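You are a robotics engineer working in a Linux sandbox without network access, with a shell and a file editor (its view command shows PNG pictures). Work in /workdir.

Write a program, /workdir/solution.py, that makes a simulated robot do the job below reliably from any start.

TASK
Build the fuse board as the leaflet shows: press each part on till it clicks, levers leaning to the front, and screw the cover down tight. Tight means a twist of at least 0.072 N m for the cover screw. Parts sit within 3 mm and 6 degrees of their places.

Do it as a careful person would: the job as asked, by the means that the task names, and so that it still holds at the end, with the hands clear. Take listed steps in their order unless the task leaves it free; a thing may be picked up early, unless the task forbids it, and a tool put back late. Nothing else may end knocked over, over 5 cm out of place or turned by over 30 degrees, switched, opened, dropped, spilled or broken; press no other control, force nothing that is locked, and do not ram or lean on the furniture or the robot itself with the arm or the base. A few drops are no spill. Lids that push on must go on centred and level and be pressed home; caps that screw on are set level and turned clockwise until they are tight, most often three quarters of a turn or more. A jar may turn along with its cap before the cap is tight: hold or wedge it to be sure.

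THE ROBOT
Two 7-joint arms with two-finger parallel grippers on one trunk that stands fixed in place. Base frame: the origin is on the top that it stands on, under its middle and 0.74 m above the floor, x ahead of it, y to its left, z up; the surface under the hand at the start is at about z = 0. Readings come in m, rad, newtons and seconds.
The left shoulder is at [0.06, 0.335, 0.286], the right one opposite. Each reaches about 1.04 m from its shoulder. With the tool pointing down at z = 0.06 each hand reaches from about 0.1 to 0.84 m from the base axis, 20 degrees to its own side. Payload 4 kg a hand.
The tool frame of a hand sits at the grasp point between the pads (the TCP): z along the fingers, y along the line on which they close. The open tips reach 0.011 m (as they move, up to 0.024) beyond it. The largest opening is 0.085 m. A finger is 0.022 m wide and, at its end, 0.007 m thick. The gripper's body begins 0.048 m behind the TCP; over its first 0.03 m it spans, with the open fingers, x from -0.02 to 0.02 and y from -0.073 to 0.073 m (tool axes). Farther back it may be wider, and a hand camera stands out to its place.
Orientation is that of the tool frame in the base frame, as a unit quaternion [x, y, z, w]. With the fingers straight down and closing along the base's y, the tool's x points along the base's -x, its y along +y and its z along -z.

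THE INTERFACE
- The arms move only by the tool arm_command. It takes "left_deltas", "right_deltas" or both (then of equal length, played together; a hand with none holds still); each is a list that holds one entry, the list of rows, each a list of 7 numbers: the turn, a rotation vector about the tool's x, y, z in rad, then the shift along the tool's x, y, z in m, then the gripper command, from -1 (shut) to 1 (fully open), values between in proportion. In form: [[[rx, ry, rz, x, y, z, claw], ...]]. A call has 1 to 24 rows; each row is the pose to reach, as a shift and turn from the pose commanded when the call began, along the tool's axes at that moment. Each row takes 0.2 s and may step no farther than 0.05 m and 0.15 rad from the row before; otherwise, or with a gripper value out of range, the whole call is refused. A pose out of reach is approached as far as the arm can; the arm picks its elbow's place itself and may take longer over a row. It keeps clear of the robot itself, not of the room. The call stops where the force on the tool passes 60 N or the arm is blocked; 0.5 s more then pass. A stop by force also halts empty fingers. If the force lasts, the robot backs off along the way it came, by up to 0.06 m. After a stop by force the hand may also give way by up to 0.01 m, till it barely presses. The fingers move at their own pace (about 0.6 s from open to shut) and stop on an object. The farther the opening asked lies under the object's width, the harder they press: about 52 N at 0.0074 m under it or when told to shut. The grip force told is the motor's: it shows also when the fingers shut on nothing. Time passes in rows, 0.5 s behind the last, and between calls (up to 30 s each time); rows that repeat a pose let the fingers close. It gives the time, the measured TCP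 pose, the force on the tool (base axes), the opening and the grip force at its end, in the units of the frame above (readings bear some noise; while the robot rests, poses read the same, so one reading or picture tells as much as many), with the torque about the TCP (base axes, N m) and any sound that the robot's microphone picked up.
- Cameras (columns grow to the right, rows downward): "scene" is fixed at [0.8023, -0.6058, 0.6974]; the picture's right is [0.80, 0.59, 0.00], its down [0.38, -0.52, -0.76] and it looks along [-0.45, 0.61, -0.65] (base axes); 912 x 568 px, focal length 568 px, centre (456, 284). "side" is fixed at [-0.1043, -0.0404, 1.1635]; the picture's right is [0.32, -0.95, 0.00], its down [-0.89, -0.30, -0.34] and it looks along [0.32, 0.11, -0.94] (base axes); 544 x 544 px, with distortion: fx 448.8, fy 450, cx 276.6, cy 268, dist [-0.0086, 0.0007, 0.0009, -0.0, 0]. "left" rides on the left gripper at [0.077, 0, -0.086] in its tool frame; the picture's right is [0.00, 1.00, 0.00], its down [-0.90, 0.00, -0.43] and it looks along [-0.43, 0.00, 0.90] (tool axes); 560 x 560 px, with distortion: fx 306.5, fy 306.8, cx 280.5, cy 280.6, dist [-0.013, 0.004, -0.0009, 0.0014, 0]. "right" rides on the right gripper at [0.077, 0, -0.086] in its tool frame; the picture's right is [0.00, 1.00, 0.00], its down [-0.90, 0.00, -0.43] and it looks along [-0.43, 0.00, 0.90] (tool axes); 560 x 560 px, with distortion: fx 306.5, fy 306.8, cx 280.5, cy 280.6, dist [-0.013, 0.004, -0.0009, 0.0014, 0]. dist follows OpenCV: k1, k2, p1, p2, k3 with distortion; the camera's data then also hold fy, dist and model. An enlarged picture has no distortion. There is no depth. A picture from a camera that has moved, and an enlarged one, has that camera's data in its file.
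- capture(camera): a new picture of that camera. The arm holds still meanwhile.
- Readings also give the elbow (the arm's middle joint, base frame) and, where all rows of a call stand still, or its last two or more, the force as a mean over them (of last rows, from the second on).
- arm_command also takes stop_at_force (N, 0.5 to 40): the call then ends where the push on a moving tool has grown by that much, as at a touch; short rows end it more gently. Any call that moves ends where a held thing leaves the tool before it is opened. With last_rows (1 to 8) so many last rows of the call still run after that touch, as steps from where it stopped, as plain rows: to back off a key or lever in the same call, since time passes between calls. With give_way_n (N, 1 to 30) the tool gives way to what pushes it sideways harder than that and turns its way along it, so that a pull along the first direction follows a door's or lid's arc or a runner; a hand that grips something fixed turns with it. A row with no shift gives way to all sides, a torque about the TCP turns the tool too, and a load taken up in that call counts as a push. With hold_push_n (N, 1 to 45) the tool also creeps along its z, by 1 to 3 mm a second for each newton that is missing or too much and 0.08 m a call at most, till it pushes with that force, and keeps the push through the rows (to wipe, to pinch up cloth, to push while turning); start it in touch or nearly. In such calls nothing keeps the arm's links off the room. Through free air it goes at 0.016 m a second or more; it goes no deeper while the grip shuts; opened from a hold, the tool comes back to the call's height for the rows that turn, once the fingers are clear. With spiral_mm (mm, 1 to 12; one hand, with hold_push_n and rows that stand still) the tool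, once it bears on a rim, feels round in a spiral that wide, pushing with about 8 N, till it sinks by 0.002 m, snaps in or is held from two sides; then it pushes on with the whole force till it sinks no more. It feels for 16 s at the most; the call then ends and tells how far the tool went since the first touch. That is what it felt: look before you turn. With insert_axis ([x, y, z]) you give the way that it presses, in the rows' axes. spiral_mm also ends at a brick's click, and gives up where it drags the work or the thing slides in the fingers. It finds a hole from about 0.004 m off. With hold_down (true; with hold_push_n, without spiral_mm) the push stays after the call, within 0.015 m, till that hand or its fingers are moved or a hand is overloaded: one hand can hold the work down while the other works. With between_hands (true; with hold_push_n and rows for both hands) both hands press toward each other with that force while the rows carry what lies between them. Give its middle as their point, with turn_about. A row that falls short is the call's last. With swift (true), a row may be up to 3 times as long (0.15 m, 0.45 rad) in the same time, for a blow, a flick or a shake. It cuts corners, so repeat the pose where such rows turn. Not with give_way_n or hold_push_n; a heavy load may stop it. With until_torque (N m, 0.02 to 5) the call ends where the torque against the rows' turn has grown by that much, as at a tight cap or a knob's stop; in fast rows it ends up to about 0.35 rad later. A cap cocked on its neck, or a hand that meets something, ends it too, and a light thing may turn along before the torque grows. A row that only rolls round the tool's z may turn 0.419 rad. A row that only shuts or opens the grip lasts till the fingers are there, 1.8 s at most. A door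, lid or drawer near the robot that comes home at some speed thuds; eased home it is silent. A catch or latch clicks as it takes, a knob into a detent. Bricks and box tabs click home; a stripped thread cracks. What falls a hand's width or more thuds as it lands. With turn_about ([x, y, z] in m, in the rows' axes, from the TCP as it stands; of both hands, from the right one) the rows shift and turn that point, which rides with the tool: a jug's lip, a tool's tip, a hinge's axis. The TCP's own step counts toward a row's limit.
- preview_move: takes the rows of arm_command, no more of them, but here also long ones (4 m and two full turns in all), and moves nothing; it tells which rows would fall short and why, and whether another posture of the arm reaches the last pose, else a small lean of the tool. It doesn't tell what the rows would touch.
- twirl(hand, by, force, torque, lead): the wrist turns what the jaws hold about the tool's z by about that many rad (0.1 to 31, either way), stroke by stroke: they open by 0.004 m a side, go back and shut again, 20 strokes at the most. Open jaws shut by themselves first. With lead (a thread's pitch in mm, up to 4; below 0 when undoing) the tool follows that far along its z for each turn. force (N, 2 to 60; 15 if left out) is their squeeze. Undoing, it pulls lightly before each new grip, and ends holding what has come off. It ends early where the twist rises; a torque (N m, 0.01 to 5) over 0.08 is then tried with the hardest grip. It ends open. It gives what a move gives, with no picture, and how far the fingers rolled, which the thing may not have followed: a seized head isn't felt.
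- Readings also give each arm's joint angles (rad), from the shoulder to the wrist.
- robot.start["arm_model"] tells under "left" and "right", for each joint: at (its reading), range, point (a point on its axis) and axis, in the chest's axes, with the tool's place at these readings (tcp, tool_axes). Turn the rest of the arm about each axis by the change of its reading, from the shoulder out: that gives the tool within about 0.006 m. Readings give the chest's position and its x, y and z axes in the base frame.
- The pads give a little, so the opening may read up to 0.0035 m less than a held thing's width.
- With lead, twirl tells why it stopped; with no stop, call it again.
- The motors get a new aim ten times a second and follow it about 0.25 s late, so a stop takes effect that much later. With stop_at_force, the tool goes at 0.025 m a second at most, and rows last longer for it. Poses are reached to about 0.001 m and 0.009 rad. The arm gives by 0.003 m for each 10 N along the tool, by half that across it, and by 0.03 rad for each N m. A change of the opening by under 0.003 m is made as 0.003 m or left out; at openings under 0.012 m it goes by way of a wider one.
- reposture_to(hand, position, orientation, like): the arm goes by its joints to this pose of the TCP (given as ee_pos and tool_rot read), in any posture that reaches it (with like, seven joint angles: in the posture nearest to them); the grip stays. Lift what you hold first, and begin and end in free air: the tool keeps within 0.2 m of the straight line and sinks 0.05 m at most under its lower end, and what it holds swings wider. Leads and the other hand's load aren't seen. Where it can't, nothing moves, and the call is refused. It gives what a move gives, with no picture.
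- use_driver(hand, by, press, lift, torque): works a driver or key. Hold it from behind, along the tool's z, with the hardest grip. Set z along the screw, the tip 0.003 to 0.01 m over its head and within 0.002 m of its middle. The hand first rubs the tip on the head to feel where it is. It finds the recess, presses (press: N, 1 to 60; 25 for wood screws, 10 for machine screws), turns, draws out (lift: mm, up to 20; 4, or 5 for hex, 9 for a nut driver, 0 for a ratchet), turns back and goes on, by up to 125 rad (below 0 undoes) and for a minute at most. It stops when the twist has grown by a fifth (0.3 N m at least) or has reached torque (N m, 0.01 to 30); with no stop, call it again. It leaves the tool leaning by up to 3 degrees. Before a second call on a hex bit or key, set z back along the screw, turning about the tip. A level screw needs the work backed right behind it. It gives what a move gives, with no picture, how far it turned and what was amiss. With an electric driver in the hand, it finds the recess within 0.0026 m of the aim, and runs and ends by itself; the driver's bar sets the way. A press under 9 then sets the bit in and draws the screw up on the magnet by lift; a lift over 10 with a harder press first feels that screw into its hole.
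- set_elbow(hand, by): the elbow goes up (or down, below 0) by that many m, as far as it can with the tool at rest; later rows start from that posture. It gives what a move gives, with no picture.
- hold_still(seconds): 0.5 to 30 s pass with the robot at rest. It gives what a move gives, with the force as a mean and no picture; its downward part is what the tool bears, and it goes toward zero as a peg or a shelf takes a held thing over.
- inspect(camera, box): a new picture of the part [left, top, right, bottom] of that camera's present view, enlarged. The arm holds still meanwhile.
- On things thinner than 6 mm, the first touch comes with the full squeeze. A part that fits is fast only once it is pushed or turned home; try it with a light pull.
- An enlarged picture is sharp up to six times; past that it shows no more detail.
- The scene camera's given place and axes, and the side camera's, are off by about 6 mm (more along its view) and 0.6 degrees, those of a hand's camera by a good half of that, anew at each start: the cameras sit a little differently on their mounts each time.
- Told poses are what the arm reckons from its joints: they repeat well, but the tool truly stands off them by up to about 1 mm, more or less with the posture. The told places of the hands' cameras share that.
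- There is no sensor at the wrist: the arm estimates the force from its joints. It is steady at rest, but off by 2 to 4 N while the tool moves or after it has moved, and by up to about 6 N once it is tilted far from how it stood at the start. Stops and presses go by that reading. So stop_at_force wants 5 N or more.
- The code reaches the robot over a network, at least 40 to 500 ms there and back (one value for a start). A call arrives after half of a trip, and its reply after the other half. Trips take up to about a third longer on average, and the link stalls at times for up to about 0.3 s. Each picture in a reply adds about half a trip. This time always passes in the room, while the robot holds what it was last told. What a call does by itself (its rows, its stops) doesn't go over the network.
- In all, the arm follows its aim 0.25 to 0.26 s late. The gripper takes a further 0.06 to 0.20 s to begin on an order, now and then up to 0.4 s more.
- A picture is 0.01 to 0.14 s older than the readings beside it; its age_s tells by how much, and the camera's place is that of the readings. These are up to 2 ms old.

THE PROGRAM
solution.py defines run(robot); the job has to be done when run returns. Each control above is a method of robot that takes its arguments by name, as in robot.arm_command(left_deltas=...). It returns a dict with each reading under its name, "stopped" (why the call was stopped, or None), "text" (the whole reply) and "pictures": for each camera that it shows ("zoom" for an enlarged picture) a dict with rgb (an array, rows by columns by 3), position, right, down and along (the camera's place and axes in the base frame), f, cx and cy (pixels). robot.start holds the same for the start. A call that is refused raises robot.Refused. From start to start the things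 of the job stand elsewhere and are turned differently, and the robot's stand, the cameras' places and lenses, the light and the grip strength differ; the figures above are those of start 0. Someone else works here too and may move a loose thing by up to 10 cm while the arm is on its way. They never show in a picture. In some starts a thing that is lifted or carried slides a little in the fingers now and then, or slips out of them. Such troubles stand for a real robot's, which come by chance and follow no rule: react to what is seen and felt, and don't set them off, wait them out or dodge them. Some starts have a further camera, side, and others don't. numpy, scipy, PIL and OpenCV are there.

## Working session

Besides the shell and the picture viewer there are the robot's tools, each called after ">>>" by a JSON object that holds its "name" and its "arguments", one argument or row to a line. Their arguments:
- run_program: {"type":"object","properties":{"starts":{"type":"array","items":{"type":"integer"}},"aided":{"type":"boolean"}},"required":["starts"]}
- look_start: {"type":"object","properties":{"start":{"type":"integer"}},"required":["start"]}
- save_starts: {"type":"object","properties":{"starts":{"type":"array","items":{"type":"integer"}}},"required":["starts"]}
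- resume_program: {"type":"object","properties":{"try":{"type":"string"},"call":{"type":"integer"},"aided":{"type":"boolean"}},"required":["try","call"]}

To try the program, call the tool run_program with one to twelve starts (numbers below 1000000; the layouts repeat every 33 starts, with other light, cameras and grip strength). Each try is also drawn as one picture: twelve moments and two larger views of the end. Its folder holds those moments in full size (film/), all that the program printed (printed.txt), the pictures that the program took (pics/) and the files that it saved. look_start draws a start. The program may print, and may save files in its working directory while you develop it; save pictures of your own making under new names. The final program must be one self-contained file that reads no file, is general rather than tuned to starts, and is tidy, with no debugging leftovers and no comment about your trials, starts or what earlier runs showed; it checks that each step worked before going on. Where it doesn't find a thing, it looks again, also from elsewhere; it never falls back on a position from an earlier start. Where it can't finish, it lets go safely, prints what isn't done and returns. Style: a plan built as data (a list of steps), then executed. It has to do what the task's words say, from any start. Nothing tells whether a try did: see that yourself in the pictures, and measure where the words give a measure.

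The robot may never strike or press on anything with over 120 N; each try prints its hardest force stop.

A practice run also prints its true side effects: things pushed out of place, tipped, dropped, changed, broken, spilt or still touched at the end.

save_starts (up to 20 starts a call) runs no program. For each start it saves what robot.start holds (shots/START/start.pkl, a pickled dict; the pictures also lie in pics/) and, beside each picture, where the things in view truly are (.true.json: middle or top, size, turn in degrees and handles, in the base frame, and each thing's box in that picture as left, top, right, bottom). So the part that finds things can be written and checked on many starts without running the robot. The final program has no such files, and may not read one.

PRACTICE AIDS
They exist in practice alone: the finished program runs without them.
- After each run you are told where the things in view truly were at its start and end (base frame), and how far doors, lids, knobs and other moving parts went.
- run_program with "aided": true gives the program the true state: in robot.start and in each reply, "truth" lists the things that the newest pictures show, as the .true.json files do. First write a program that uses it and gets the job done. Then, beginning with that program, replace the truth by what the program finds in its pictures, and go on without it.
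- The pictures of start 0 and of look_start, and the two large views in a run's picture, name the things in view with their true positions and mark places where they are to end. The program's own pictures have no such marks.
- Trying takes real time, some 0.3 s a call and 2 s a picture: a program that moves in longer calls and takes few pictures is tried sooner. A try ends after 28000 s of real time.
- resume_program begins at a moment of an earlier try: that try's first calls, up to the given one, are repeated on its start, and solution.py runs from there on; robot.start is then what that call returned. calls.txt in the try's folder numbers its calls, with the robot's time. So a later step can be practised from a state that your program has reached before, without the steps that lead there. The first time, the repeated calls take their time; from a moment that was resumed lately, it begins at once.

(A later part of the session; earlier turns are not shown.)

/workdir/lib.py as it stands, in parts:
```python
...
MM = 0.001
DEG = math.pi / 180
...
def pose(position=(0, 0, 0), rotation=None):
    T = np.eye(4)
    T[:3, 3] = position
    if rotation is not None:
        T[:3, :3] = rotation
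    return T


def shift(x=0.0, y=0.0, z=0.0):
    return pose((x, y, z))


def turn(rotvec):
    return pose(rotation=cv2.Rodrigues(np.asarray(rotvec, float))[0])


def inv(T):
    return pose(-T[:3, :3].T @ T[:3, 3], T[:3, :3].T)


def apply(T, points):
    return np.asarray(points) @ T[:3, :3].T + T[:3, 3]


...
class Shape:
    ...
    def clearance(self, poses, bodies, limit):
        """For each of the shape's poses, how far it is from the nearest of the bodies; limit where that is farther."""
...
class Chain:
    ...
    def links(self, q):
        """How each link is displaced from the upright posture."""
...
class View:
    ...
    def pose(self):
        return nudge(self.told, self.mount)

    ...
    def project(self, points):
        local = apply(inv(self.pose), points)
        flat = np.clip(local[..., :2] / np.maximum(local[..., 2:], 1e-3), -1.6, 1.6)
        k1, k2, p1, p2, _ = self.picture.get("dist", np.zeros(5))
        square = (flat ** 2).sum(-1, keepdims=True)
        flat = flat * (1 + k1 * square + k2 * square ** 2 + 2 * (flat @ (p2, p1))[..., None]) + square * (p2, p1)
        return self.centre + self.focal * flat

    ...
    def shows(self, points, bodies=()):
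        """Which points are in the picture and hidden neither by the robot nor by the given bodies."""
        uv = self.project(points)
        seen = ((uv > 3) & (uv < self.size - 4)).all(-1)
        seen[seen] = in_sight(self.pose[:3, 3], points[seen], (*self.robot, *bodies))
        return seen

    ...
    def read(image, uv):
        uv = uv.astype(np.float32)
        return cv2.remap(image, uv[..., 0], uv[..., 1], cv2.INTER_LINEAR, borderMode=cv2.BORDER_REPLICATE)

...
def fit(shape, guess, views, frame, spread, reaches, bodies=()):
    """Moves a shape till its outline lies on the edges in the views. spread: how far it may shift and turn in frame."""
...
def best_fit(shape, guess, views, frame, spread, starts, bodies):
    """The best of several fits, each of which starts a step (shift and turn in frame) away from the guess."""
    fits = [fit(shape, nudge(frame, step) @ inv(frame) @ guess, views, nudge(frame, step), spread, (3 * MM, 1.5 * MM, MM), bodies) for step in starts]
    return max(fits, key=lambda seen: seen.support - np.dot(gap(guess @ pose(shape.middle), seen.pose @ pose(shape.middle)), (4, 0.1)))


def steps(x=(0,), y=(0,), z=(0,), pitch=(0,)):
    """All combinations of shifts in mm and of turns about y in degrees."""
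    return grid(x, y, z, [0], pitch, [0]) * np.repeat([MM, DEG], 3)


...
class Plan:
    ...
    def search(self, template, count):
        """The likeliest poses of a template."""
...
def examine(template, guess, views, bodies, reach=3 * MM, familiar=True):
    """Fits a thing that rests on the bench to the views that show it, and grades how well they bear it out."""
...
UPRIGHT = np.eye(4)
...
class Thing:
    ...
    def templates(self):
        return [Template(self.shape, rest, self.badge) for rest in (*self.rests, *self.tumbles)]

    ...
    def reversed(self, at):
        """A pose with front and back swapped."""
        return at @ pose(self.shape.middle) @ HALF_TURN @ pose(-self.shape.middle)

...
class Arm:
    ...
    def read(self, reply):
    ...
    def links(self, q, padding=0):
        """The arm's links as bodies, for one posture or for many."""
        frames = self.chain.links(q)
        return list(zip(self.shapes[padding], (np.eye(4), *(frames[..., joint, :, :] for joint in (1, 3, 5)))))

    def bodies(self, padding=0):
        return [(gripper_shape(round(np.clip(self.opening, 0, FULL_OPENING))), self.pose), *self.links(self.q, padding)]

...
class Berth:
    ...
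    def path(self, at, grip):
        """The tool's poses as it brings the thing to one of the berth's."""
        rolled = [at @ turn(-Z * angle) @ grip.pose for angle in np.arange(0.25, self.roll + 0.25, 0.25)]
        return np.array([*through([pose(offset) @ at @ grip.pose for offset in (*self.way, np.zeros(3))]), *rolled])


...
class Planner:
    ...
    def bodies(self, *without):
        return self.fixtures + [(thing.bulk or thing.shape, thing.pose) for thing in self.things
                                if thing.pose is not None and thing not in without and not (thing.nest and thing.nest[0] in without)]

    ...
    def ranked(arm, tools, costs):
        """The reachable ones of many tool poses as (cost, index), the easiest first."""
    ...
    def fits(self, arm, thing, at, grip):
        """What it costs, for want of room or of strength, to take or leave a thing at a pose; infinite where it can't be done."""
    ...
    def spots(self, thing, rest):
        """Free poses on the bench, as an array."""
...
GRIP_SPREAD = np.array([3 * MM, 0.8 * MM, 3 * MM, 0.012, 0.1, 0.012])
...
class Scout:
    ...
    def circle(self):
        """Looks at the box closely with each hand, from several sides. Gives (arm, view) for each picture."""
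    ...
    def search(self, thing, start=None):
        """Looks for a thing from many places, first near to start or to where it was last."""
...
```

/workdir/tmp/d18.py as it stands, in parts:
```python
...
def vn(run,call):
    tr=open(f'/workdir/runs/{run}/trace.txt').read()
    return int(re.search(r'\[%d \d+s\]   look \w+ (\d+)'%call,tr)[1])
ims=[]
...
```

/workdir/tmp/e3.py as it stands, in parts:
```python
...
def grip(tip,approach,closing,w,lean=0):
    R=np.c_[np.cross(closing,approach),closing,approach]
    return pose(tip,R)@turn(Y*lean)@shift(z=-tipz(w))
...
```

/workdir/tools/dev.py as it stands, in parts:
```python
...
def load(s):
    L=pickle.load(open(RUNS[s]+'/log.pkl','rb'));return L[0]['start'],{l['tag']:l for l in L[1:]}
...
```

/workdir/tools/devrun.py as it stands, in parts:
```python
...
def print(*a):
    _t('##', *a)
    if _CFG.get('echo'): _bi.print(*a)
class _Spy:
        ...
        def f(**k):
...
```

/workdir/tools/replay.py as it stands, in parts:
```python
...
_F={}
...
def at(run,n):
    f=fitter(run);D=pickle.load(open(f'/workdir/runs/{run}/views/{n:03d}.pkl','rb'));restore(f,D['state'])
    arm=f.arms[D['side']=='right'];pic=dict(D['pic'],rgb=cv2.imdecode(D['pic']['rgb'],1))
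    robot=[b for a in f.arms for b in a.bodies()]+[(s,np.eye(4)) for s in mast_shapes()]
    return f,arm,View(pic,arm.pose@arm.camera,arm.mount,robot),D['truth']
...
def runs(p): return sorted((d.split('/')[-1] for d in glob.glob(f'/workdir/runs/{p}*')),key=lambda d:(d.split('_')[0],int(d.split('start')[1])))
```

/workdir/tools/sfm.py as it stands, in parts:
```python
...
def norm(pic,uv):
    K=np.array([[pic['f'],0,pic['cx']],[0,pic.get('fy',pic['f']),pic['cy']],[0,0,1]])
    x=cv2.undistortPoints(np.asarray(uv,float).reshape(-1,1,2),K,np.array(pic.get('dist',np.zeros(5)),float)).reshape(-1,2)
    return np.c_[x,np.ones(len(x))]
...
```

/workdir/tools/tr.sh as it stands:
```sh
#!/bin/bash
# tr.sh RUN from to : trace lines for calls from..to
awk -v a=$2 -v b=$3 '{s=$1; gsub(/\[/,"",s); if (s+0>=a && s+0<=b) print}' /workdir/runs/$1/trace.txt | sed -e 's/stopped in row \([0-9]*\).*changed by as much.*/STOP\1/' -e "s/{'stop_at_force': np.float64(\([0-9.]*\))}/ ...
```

View /workdir/tmp/o.png

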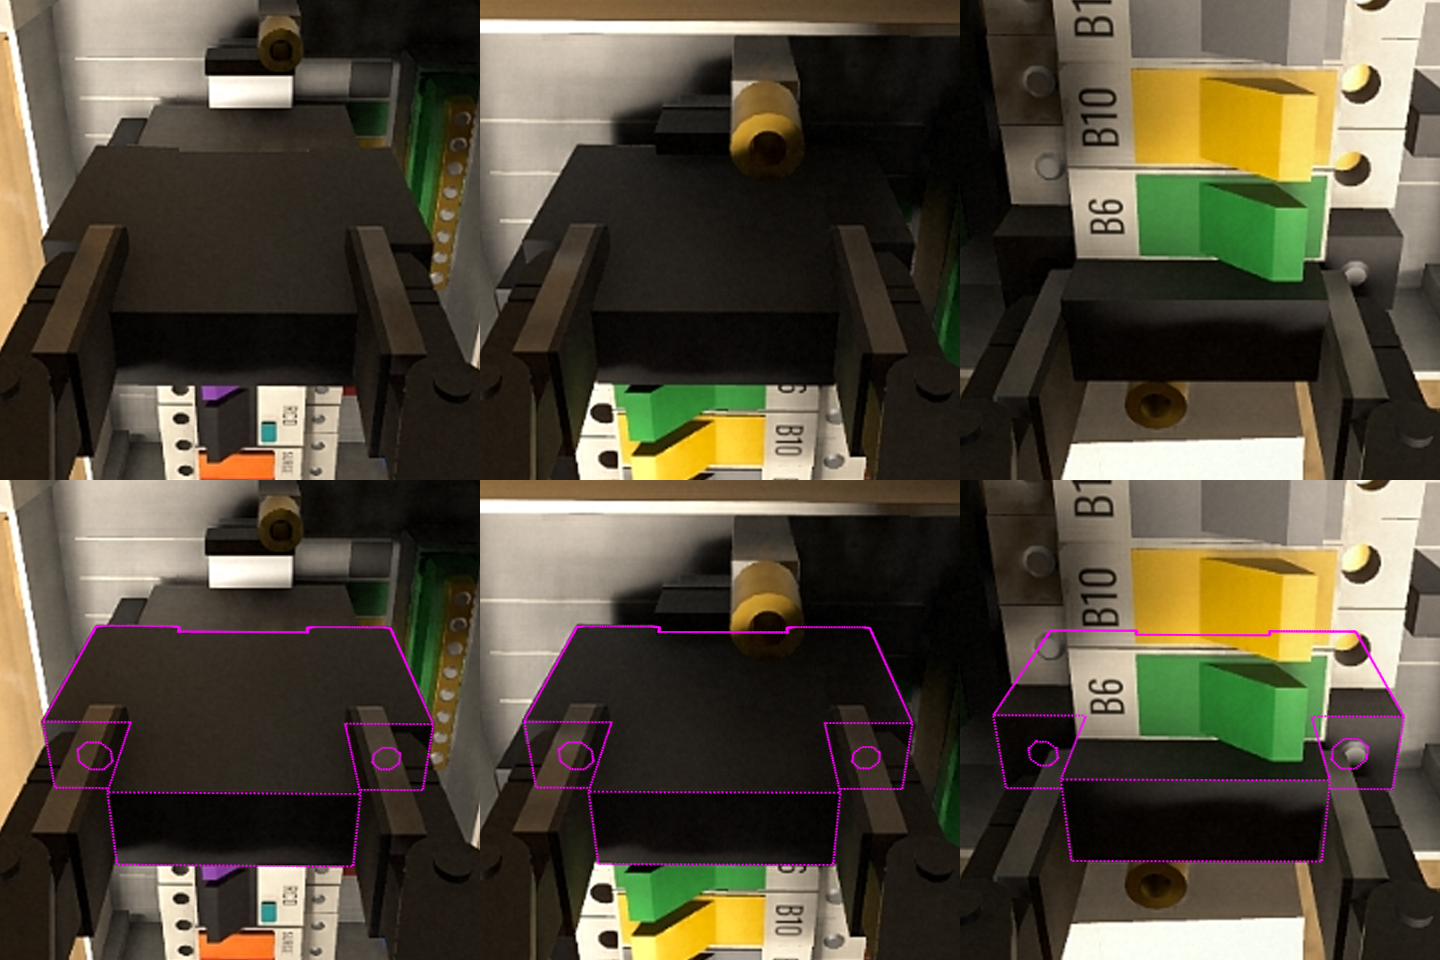

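```bash
cd /workdir && cat > tmp/d19.py <<'E'
import sys; sys.path.insert(0,'/workdir/tools')
from replay import *
import re,replay
for run in runs('046')+runs('047')+runs('048'):
    L=open(f'/workdir/runs/{run}/trace.txt').read().split('\n'); out=[]
    for i,l in enumerate(L):
        if re.search(r'find \S+ blank:0',l) and ' look ' in L[i-1] and len(out)<4:
            n=int(L[i-1].split()[-1]); f,a,v,T=at(run,n); t=f.things['blank']; tr=T['blank module']
            if tr['tilt']>5: continue
            P=shift(*tr['centre'][:2])@turn(Z*tr['yaw']*DEG); B=f.planner.bodies(t); tp=t.templates[0]
            s=examine(tp,P,[v],B); P=s.pose; Q=t.reversed(P)
            g=[examine(tp,X_,[v],B,familiar=fam).grade for fam in (True,False) for X_ in (P,Q)]
            pts=np.array([[(x,k*31.5+y,50) for x in(-1,0,1) for y in (-1,0,1)] for k in (1,-1)])*MM
            b=[v.read(v.shade,v.project(apply(P,p))[None]).mean() if v.shows(apply(P,p),[(t.shape,P)]).all() else np.nan for p in pts]
            out.append('fam %.2f/%.2f new %.2f/%.2f light %.2f'%(*g,b[0]-b[1]))
    print(run,' | '.join(out))
    replay._F.clear()
E
python tmp/d19.py; grep -h "in hand" runs/04[78]*/trace.txt | grep -c . ; grep -n "gauge.*1[78][0-9]\.[0-9]\] anch" runs/04[78]*/trace.txt | cut -c1-140
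```

```text
046_start3 fam 0.62/0.30 new 0.62/0.30 light -0.66 | fam 0.55/0.46 new 0.30/0.28 light 0.72 | fam 0.82/0.82 new 0.82/0.82 light nan | fam 0.57/0.40 new 0.29/0.28 light -0.13
046_start5 fam 0.75/0.57 new 0.75/0.34 light 1.43
046_start7 fam 0.71/0.30 new 0.71/0.30 light 0.47
046_start8 
046_start9 
046_start11 
046_start12 fam 0.80/0.71 new 0.80/0.37 light 1.50 | fam 0.68/0.29 new 0.68/0.29 light nan
046_start22 fam 0.86/0.35 new 0.86/0.35 light 0.88
047_start11 fam 0.77/0.62 new 0.77/0.34 light 1.52
047_start12 fam 0.77/0.69 new 0.77/0.36 light 1.52
047_start15 fam 0.81/0.62 new 0.81/0.34 light 1.28
047_start17 fam 0.68/0.63 new 0.68/0.32 light 1.54
047_start18 fam 0.84/0.64 new 0.84/0.35 light 1.29
047_start19 fam 0.78/0.68 new 0.78/0.35 light 1.63
047_start20 fam 0.81/0.64 new 0.81/0.35 light 1.66
047_start21 fam 0.81/0.64 new 0.81/0.35 light 1.38
047_start23 fam 0.76/0.62 new 0.76/0.34 light 1.46
048_start24 fam 0.71/0.54 new 0.71/0.32 light 1.15
048_start25 fam 0.73/0.64 new 0.73/0.33 light 1.65
048_start26 fam 0.82/0.71 new 0.82/0.37 light 1.47 | fam 0.60/0.60 new 0.60/0.33 light 2.22 | fam 0.64/0.63 new 0.64/0.34 light 2.15 | fam 0.72/0.35 new 0.37/0.35 light 0.39
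048_start27 fam 0.82/0.50 new 0.82/0.35 light 1.27 | fam 0.45/0.24 new 0.34/0.21 light 0.00 | fam 0.80/0.68 new 0.80/0.35 light 1.77 | fam 0.83/0.50 new 0.83/0.35 light 1.26
048_start28 fam 0.70/0.43 new 0.70/0.30 light 1.08 | fam 0.76/0.60 new 0.76/0.33 light 0.95 | fam 0.69/0.34 new 0.43/0.34 light -0.53
048_start29 fam 0.77/0.56 new 0.77/0.34 light 1.06
048_start30 fam 0.74/0.63 new 0.74/0.35 light 1.60
048_start31 fam 0.80/0.69 new 0.80/0.35 light 1.60
048_start32 fam 0.84/0.36 new 0.84/0.36 light 0.89
1739
runs/048_start26/trace.txt:716:[543 1096s]   gauge 0.79 [-0.9  0.6 11.2] [  -0.1   -0.2 -179.9] anch [ 0.  -0.  -0.2] [0.1 1.2 0.2] true [-1
```

```bash
cd /workdir && cat > tmp/d20.py <<'E'
import sys; sys.path.insert(0,'/workdir/tools')
from replay import *
import replay,re
out=[]
for run in sys.argv[2:]:
    L=open(f'/workdir/runs/{run}/trace.txt').read().split('\n')
    for i,l in enumerate(L[:3000]):
        if ' in hand ' in l and ' look ' in L[i-1]:
            n=int(L[i-1].split()[-1]); f,a,v,T=at(run,n); t=a.load; t.pose=a.pose@inv(a.grip.pose)
            bodies=f.planner.bodies(t)
            if t.name=='screwdriver' or run=='048_start26' and t.name=='blank' and n>135: continue
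            s=best_fit(t.shape,t.pose,[v],a.pads,GRIP_SPREAD,steps(),bodies)
            a1=fit(t.shape,s.pose,[v],a.pads,GRIP_SPREAD/3,(1.5*MM,MM),bodies)
            a2=fit(t.shape,t.reversed(s.pose),[v],a.pads,GRIP_SPREAD/3,(1.5*MM,MM),bodies)
            out.append((run,n,t.name,s.support,a1.support,a2.support))
    replay._F.clear()
pickle.dump(out,open(sys.argv[1],'wb'))
E
R=($(ls runs | grep "^04[78]")); (python tmp/d20.py tmp/ih1.pkl ${R[@]:0:9} & sleep 3; python tmp/d20.py tmp/ih2.pkl ${R[@]:9} ; wait); python - <<'E'
import pickle,numpy as np
o=pickle.load(open('/workdir/tmp/ih1.pkl','rb'))+pickle.load(open('/workdir/tmp/ih2.pkl','rb'))
np.set_printoptions(precision=2,suppress=True)
for n in sorted({r[2] for r in o}):
    A=np.array([r[3:] for r in o if r[2]==n])
    print(n,len(A),'rev-stay',np.percentile(A[:,2]-A[:,0],[0,10,50,90,99,100]),'rev-same',np.percentile(A[:,2]-A[:,1],[0,10,50,90,99,100]))
E
```

```text
blank 171 rev-stay [-0.03 -0.    0.    0.01  0.04  0.06] rev-same [-0.03 -0.    0.    0.    0.01  0.03]
blue bar 105 rev-stay [-0.01 -0.01  0.    0.    0.01  0.01] rev-same [-0. -0. -0.  0.  0.  0.]
blue breaker 86 rev-stay [-0.17 -0.15 -0.12 -0.08  0.01  0.08] rev-same [-0.17 -0.15 -0.12 -0.08 -0.05 -0.01]
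busbar 120 rev-stay [-0.49 -0.43 -0.34 -0.25 -0.18 -0.16] rev-same [-0.49 -0.43 -0.34 -0.25 -0.19 -0.17]
cover 98 rev-stay [-0.51 -0.48 -0.43 -0.34 -0.21 -0.09] rev-same [-0.51 -0.49 -0.43 -0.34 -0.21 -0.12]
earth leakage trip 148 rev-stay [-0.29 -0.15 -0.11 -0.04  0.    0.01] rev-same [-0.29 -0.16 -0.12 -0.04  0.    0.  ]
green bar 104 rev-stay [-0.01 -0.01  0.    0.01  0.02  0.02] rev-same [-0. -0. -0.  0.  0.  0.]
green breaker 97 rev-stay [-0.22 -0.15 -0.12 -0.08 -0.   -0.  ] rev-same [-0.21 -0.15 -0.12 -0.07 -0.01 -0.  ]
grey breaker 101 rev-stay [-0.23 -0.18 -0.12 -0.08 -0.03  0.04] rev-same [-0.23 -0.18 -0.12 -0.09 -0.03  0.01]
isolator 151 rev-stay [-0.28 -0.2  -0.15 -0.01  0.    0.01] rev-same [-0.28 -0.2  -0.15 -0.01  0.    0.  ]
purple breaker 96 rev-stay [-0.22 -0.19 -0.12 -0.08 -0.05 -0.05] rev-same [-0.22 -0.19 -0.12 -0.08 -0.06 -0.05]
surge module 92 rev-stay [-0.13 -0.1  -0.07 -0.04 -0.02 -0.  ] rev-same [-0.13 -0.1  -0.07 -0.04 -0.03  0.01]
yellow breaker 106 rev-stay [-0.18 -0.14 -0.11 -0.08  0.01  0.02] rev-same [-0.18 -0.14 -0.11 -0.08 -0.01  0.01]
```

```bash
cd /workdir && W=165 tools/tr.sh 048_start27 130 235 | grep -v "look " | awk '!/ mv / || /saf|op (4[0-9]|3[0-9]|5[0-9])\.[0-9] g [1-9]/' | head -70
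```

```text
[131 298s] in hand 0.3s blue bar support 0.71 [0.6 0.3 1.4] [1. 0. -0.2]
[131 298s] gauge 0.71 [-0.1 -0.2 11.2] [-0.4 0.1 -0. ] anch [0.4 0.4 0.4] true [0.1 0.6 11.2]
[132 301s] r mv 11 saf7 [381.9 112.5 73.2] F [0. 0.4 1.2] op 8.8 g 64.7 STOP10
[132 301s] touched 1.6
[142 310s] ## STEP 3 press on the isolator
[142 310s] approach 0.2s None
[145 318s] approach 0.2s ('right', 45, 0.0, 0)
[146 318s] find 0.3s blank:0.82@[355.6 -94.7 36. ]
[148 323s] r mv 16 saf9 [355.7 -94. 74.1] F [0.1 0.1 1.5] op 60.0 g 0.1
[149 324s] r mv 2 [355.6 -94.2 74.2] F [0.6 0.1 0.6] op 44.8 g 64.9
[150 326s] r mv 5 [355.7 -94.5 134.9] F [1.7 0.7 1.7] op 44.8 g 64.7
[151 326s] in hand 0.0s blank support 0.84 [-0.1 -0. 0.2] [0.1 -0.1 -0.2]
[152 330s] r mv 24 saf6 [355.9 -94.2 74. ] F [1.5 -0.3 2.8] op 44.8 g 64.7 STOP18
[157 338s] find 0.3s blank:0.34@[356.4 -94.9 36. ]
[159 341s] find 0.6s blank:0.55@[355.9 -94.4 36. ]
[159 341s] approach 0.2s None
[162 349s] approach 0.1s ('right', 45, 0.0, 0)
[163 349s] find 0.3s blank:0.83@[356.1 -94.5 36. ]
[165 354s] r mv 15 saf9 [356.3 -94.4 74.5] F [1.2 1.1 1.9] op 60.4 g 0.0
[166 356s] r mv 2 [356.4 -94.4 74.6] F [1.4 1.1 2.2] op 44.8 g 64.7
[167 358s] r mv 5 [356.3 -94.8 134.7] F [3.7 -1.8 -1.5] op 44.8 g 65.0
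[168 358s] in hand 0.0s blank support 0.87 [-0. -0.1 -0.5] [-0.1 -0.2 -0. ]
[169 362s] r mv 24 saf6 [356.3 -94.7 79.9] F [1.3 1.6 0.1] op 44.8 g 64.3 STOP16
[174 369s] find 0.3s blank:0.36@[356.8 -94.9 36. ]
[176 372s] find 0.6s blank:0.60@[356.7 -94.9 36. ]
[176 372s] approach 0.2s None
[179 381s] approach 0.1s ('right', 45, 0.0, 0)
[180 381s] find 0.3s blank:0.81@[356.7 -94.9 36. ]
[182 386s] r mv 16 saf9 [356.1 -94.9 73.9] F [2.7 0.9 0.6] op 60.4 g 0.1
[183 388s] r mv 2 [356.1 -95.1 73.9] F [1.5 0.4 1.1] op 44.8 g 64.4
[184 389s] r mv 5 [356.2 -95.4 134.2] F [0.1 0.1 -1.3] op 44.8 g 64.8
[185 389s] in hand 0.0s blank support 0.86 [0.5 -0.2 0.4] [-0.3 0.3 -0.4]
[186 394s] r mv 24 saf6 [355.8 -95.4 74. ] F [0.5 -0.4 1.4] op 44.8 g 64.5 STOP18
[191 401s] find 0.3s blank:0.33@[356.1 -95.6 36. ]
[193 404s] find 0.6s blank:0.58@[355.8 -95.4 36. ]
[193 404s] approach 0.2s None
[196 413s] approach 0.5s ('right', 45, 0.0, 0)
[197 413s] find 0.3s blank:0.84@[356.1 -95.6 36. ]
[199 418s] r mv 15 saf9 [355.8 -95.4 74.5] F [-0.2 -0.8 1.3] op 60.0 g 0.0
[200 420s] r mv 2 [355.8 -95.4 74.7] F [-0.6 -0.9 1.9] op 44.8 g 64.5
[201 421s] r mv 5 [355.7 -95.3 134.7] F [0. 1.8 0.9] op 44.8 g 64.6
[202 421s] in hand 0.0s blank support 0.86 [0.1 -0.1 -0.4] [0.1 0.3 -0.3]
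[203 425s] r mv 24 saf6 [356.1 -95. 74.5] F [0.4 -0.6 1.7] op 44.8 g 64.7 STOP18
[208 433s] find 0.3s blank:0.40@[356.3 -95.6 36. ]
[210 436s] find 0.6s blank:0.63@[356.3 -95.6 36. ]
[210 436s] approach 0.2s None
[213 447s] approach 0.6s ('right', 45, 0.0, 0)
[214 447s] find 0.3s blank:0.83@[356.5 -95.6 36. ]
[216 452s] r mv 15 saf9 [357.5 -96. 74.3] F [-0.9 0.8 0.3] op 60.0 g 0.0
[217 453s] r mv 2 [357.3 -95.7 75.6] F [0.3 0.7 3.7] op 44.8 g 64.5
[218 455s] r mv 5 [357.1 -95.9 135.7] F [0.5 -0.1 0.6] op 44.8 g 64.5
[219 455s] in hand 0.0s blank support 0.89 [0.8 -0.2 -1.2] [-0.4 -0.1 -0.2]
[220 459s] r mv 24 saf6 [357.2 -96.1 75.8] F [0.3 0.1 4. ] op 44.8 g 64.2 STOP17
[225 467s] find 0.3s blank:0.37@[357. -95.2 36. ]
[227 470s] find 0.6s blank:0.59@[356.7 -95.2 36. ]
[227 470s] approach 0.2s None
[230 479s] approach 0.5s ('right', 45, 0.0, 0)
[231 479s] find 0.3s blank:0.83@[357.3 -95.6 36. ]
[233 484s] r mv 16 saf9 [358.1 -96.1 74.2] F [1.3 1.1 1. ] op 60.4 g 0.0
[234 486s] r mv 2 [358.1 -96.1 74.3] F [1.4 0.9 1.1] op 44.8 g 64.2
[235 488s] r mv 5 [358.5 -96.9 134.1] F [0.8 0.8 0.9] op 44.8 g 64.5
```

```bash
cd /workdir && cat > tmp/d21.py <<'E'
import sys; sys.path.insert(0,'/workdir/tools')
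from replay import *
import re
def vn(run,call):
    tr=open(f'/workdir/runs/{run}/trace.txt').read()
    return int(re.search(r'\[%d \d+s\]   look \w+ (\d+)'%call,tr)[1])
run='048_start26'; n=vn(run,542); f,a,v,T=at(run,n); t=a.load; t.pose=a.pose@inv(a.grip.pose); bodies=f.planner.bodies(t)
s=best_fit(t.shape,t.pose,[v],a.pads,GRIP_SPREAD,steps(),bodies)
print(n,s.support,[fit(t.shape,P,[v],a.pads,GRIP_SPREAD/3,(1.5*MM,MM),bodies).support for P in (s.pose,t.reversed(s.pose))])
run='048_start27'; f,a,v,T=at(run,vn(run,151)); t=a.load; P=f.planner; t.pose=a.pose@inv(a.grip.pose)
sp=P.spots(t,UPRIGHT); away=f.things['isolator'].middle
cl=t.shape.clearance(sp,P.bodies(t),0.03); far=np.linalg.norm(sp[:,:3,3]-away,axis=1)>t.shape.radius+0.17
print(len(sp),(cl>=0.025).sum(),far.sum(),(far&(cl>=0.025)).sum())
im=np.full((1000,800,3),255,np.uint8); px=lambda p:(int(100+p[0]*900),int(650-p[1]*900))
for th in P.things:
    if th.pose is not None:
        h=cv2.convexHull(np.array([px(p) for p in apply(th.pose,(th.bulk or th.shape).vertices)])); cv2.polylines(im,[h],True,(0,0,0)); cv2.putText(im,th.name[:8],px(th.middle),0,0.4,(0,0,0))
for S,T_ in P.fixtures[:2]+[ar.links(ar.q)[0] for ar in P.arms]:
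    h=cv2.convexHull(np.array([px(p) for p in apply(T_,S.vertices)])); cv2.polylines(im,[h],True,(200,0,0))
for k in range(len(sp)): cv2.circle(im,px(sp[k,:3,3]),2,(180,180,180),-1)
for k in np.flatnonzero(cl>=0.025): cv2.circle(im,px(sp[k,:3,3]),4,(0,160,0) if far[k] else (0,0,255),-1)
cv2.imwrite('tmp/o.png',im)
rk=P.ranked(a,sp@a.grip.pose,np.where(far&(cl>=0.025),0,np.inf)); print(len(rk))
print([round(P.fits(a,t,sp[k],a.grip),2) for _,k in rk[:60]])
E
python tmp/d21.py
```

```text
121 0.8310894795337801 [np.float64(0.8912970594571077), np.float64(0.8912970497173514)]
292 114 86 28
0
[]
```

View /workdir/tmp/o.png

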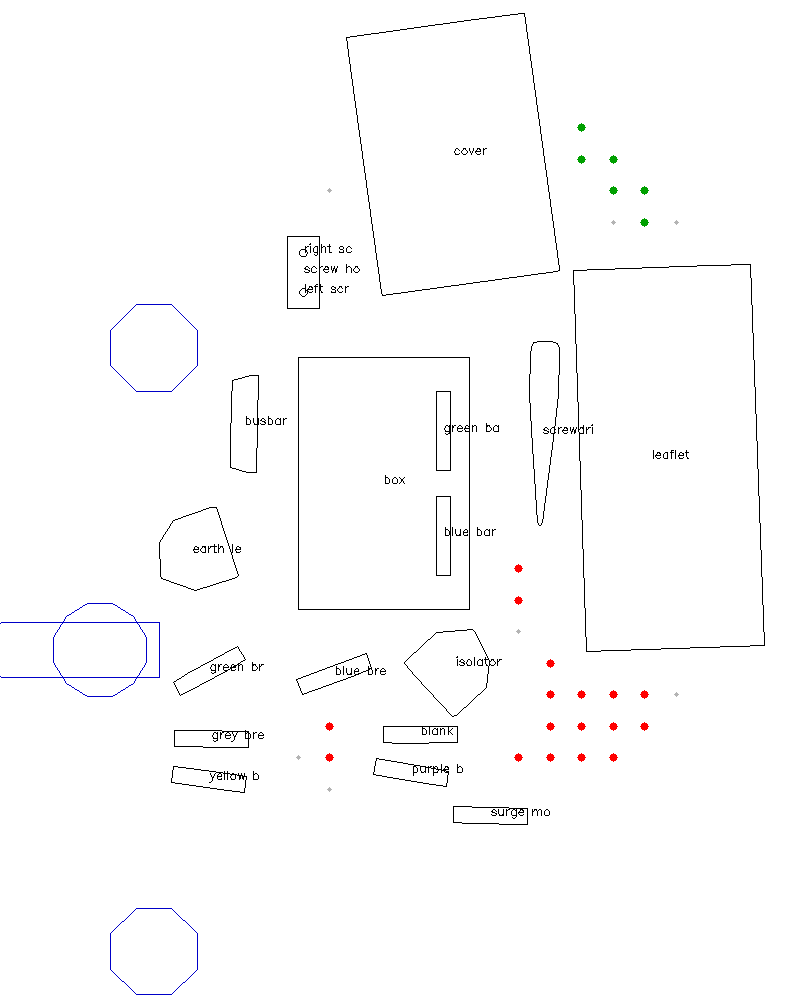

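```bash
cd /workdir && wc -l src/*.py
```

```text
   208 src/a_geometry.py
   118 src/b_chain.py
   108 src/c_shapes.py
    43 src/c_shapes_robot.py
   154 src/d_vision.py
   163 src/d_vision_search.py
   118 src/e_things.py
   154 src/f_arm.py
   338 src/g_planner.py
    90 src/h_pilot.py
   248 src/i_scout.py
   215 src/j_hands.py
   275 src/k_fitter.py
    58 src/z_plan.py
  2290 total
```

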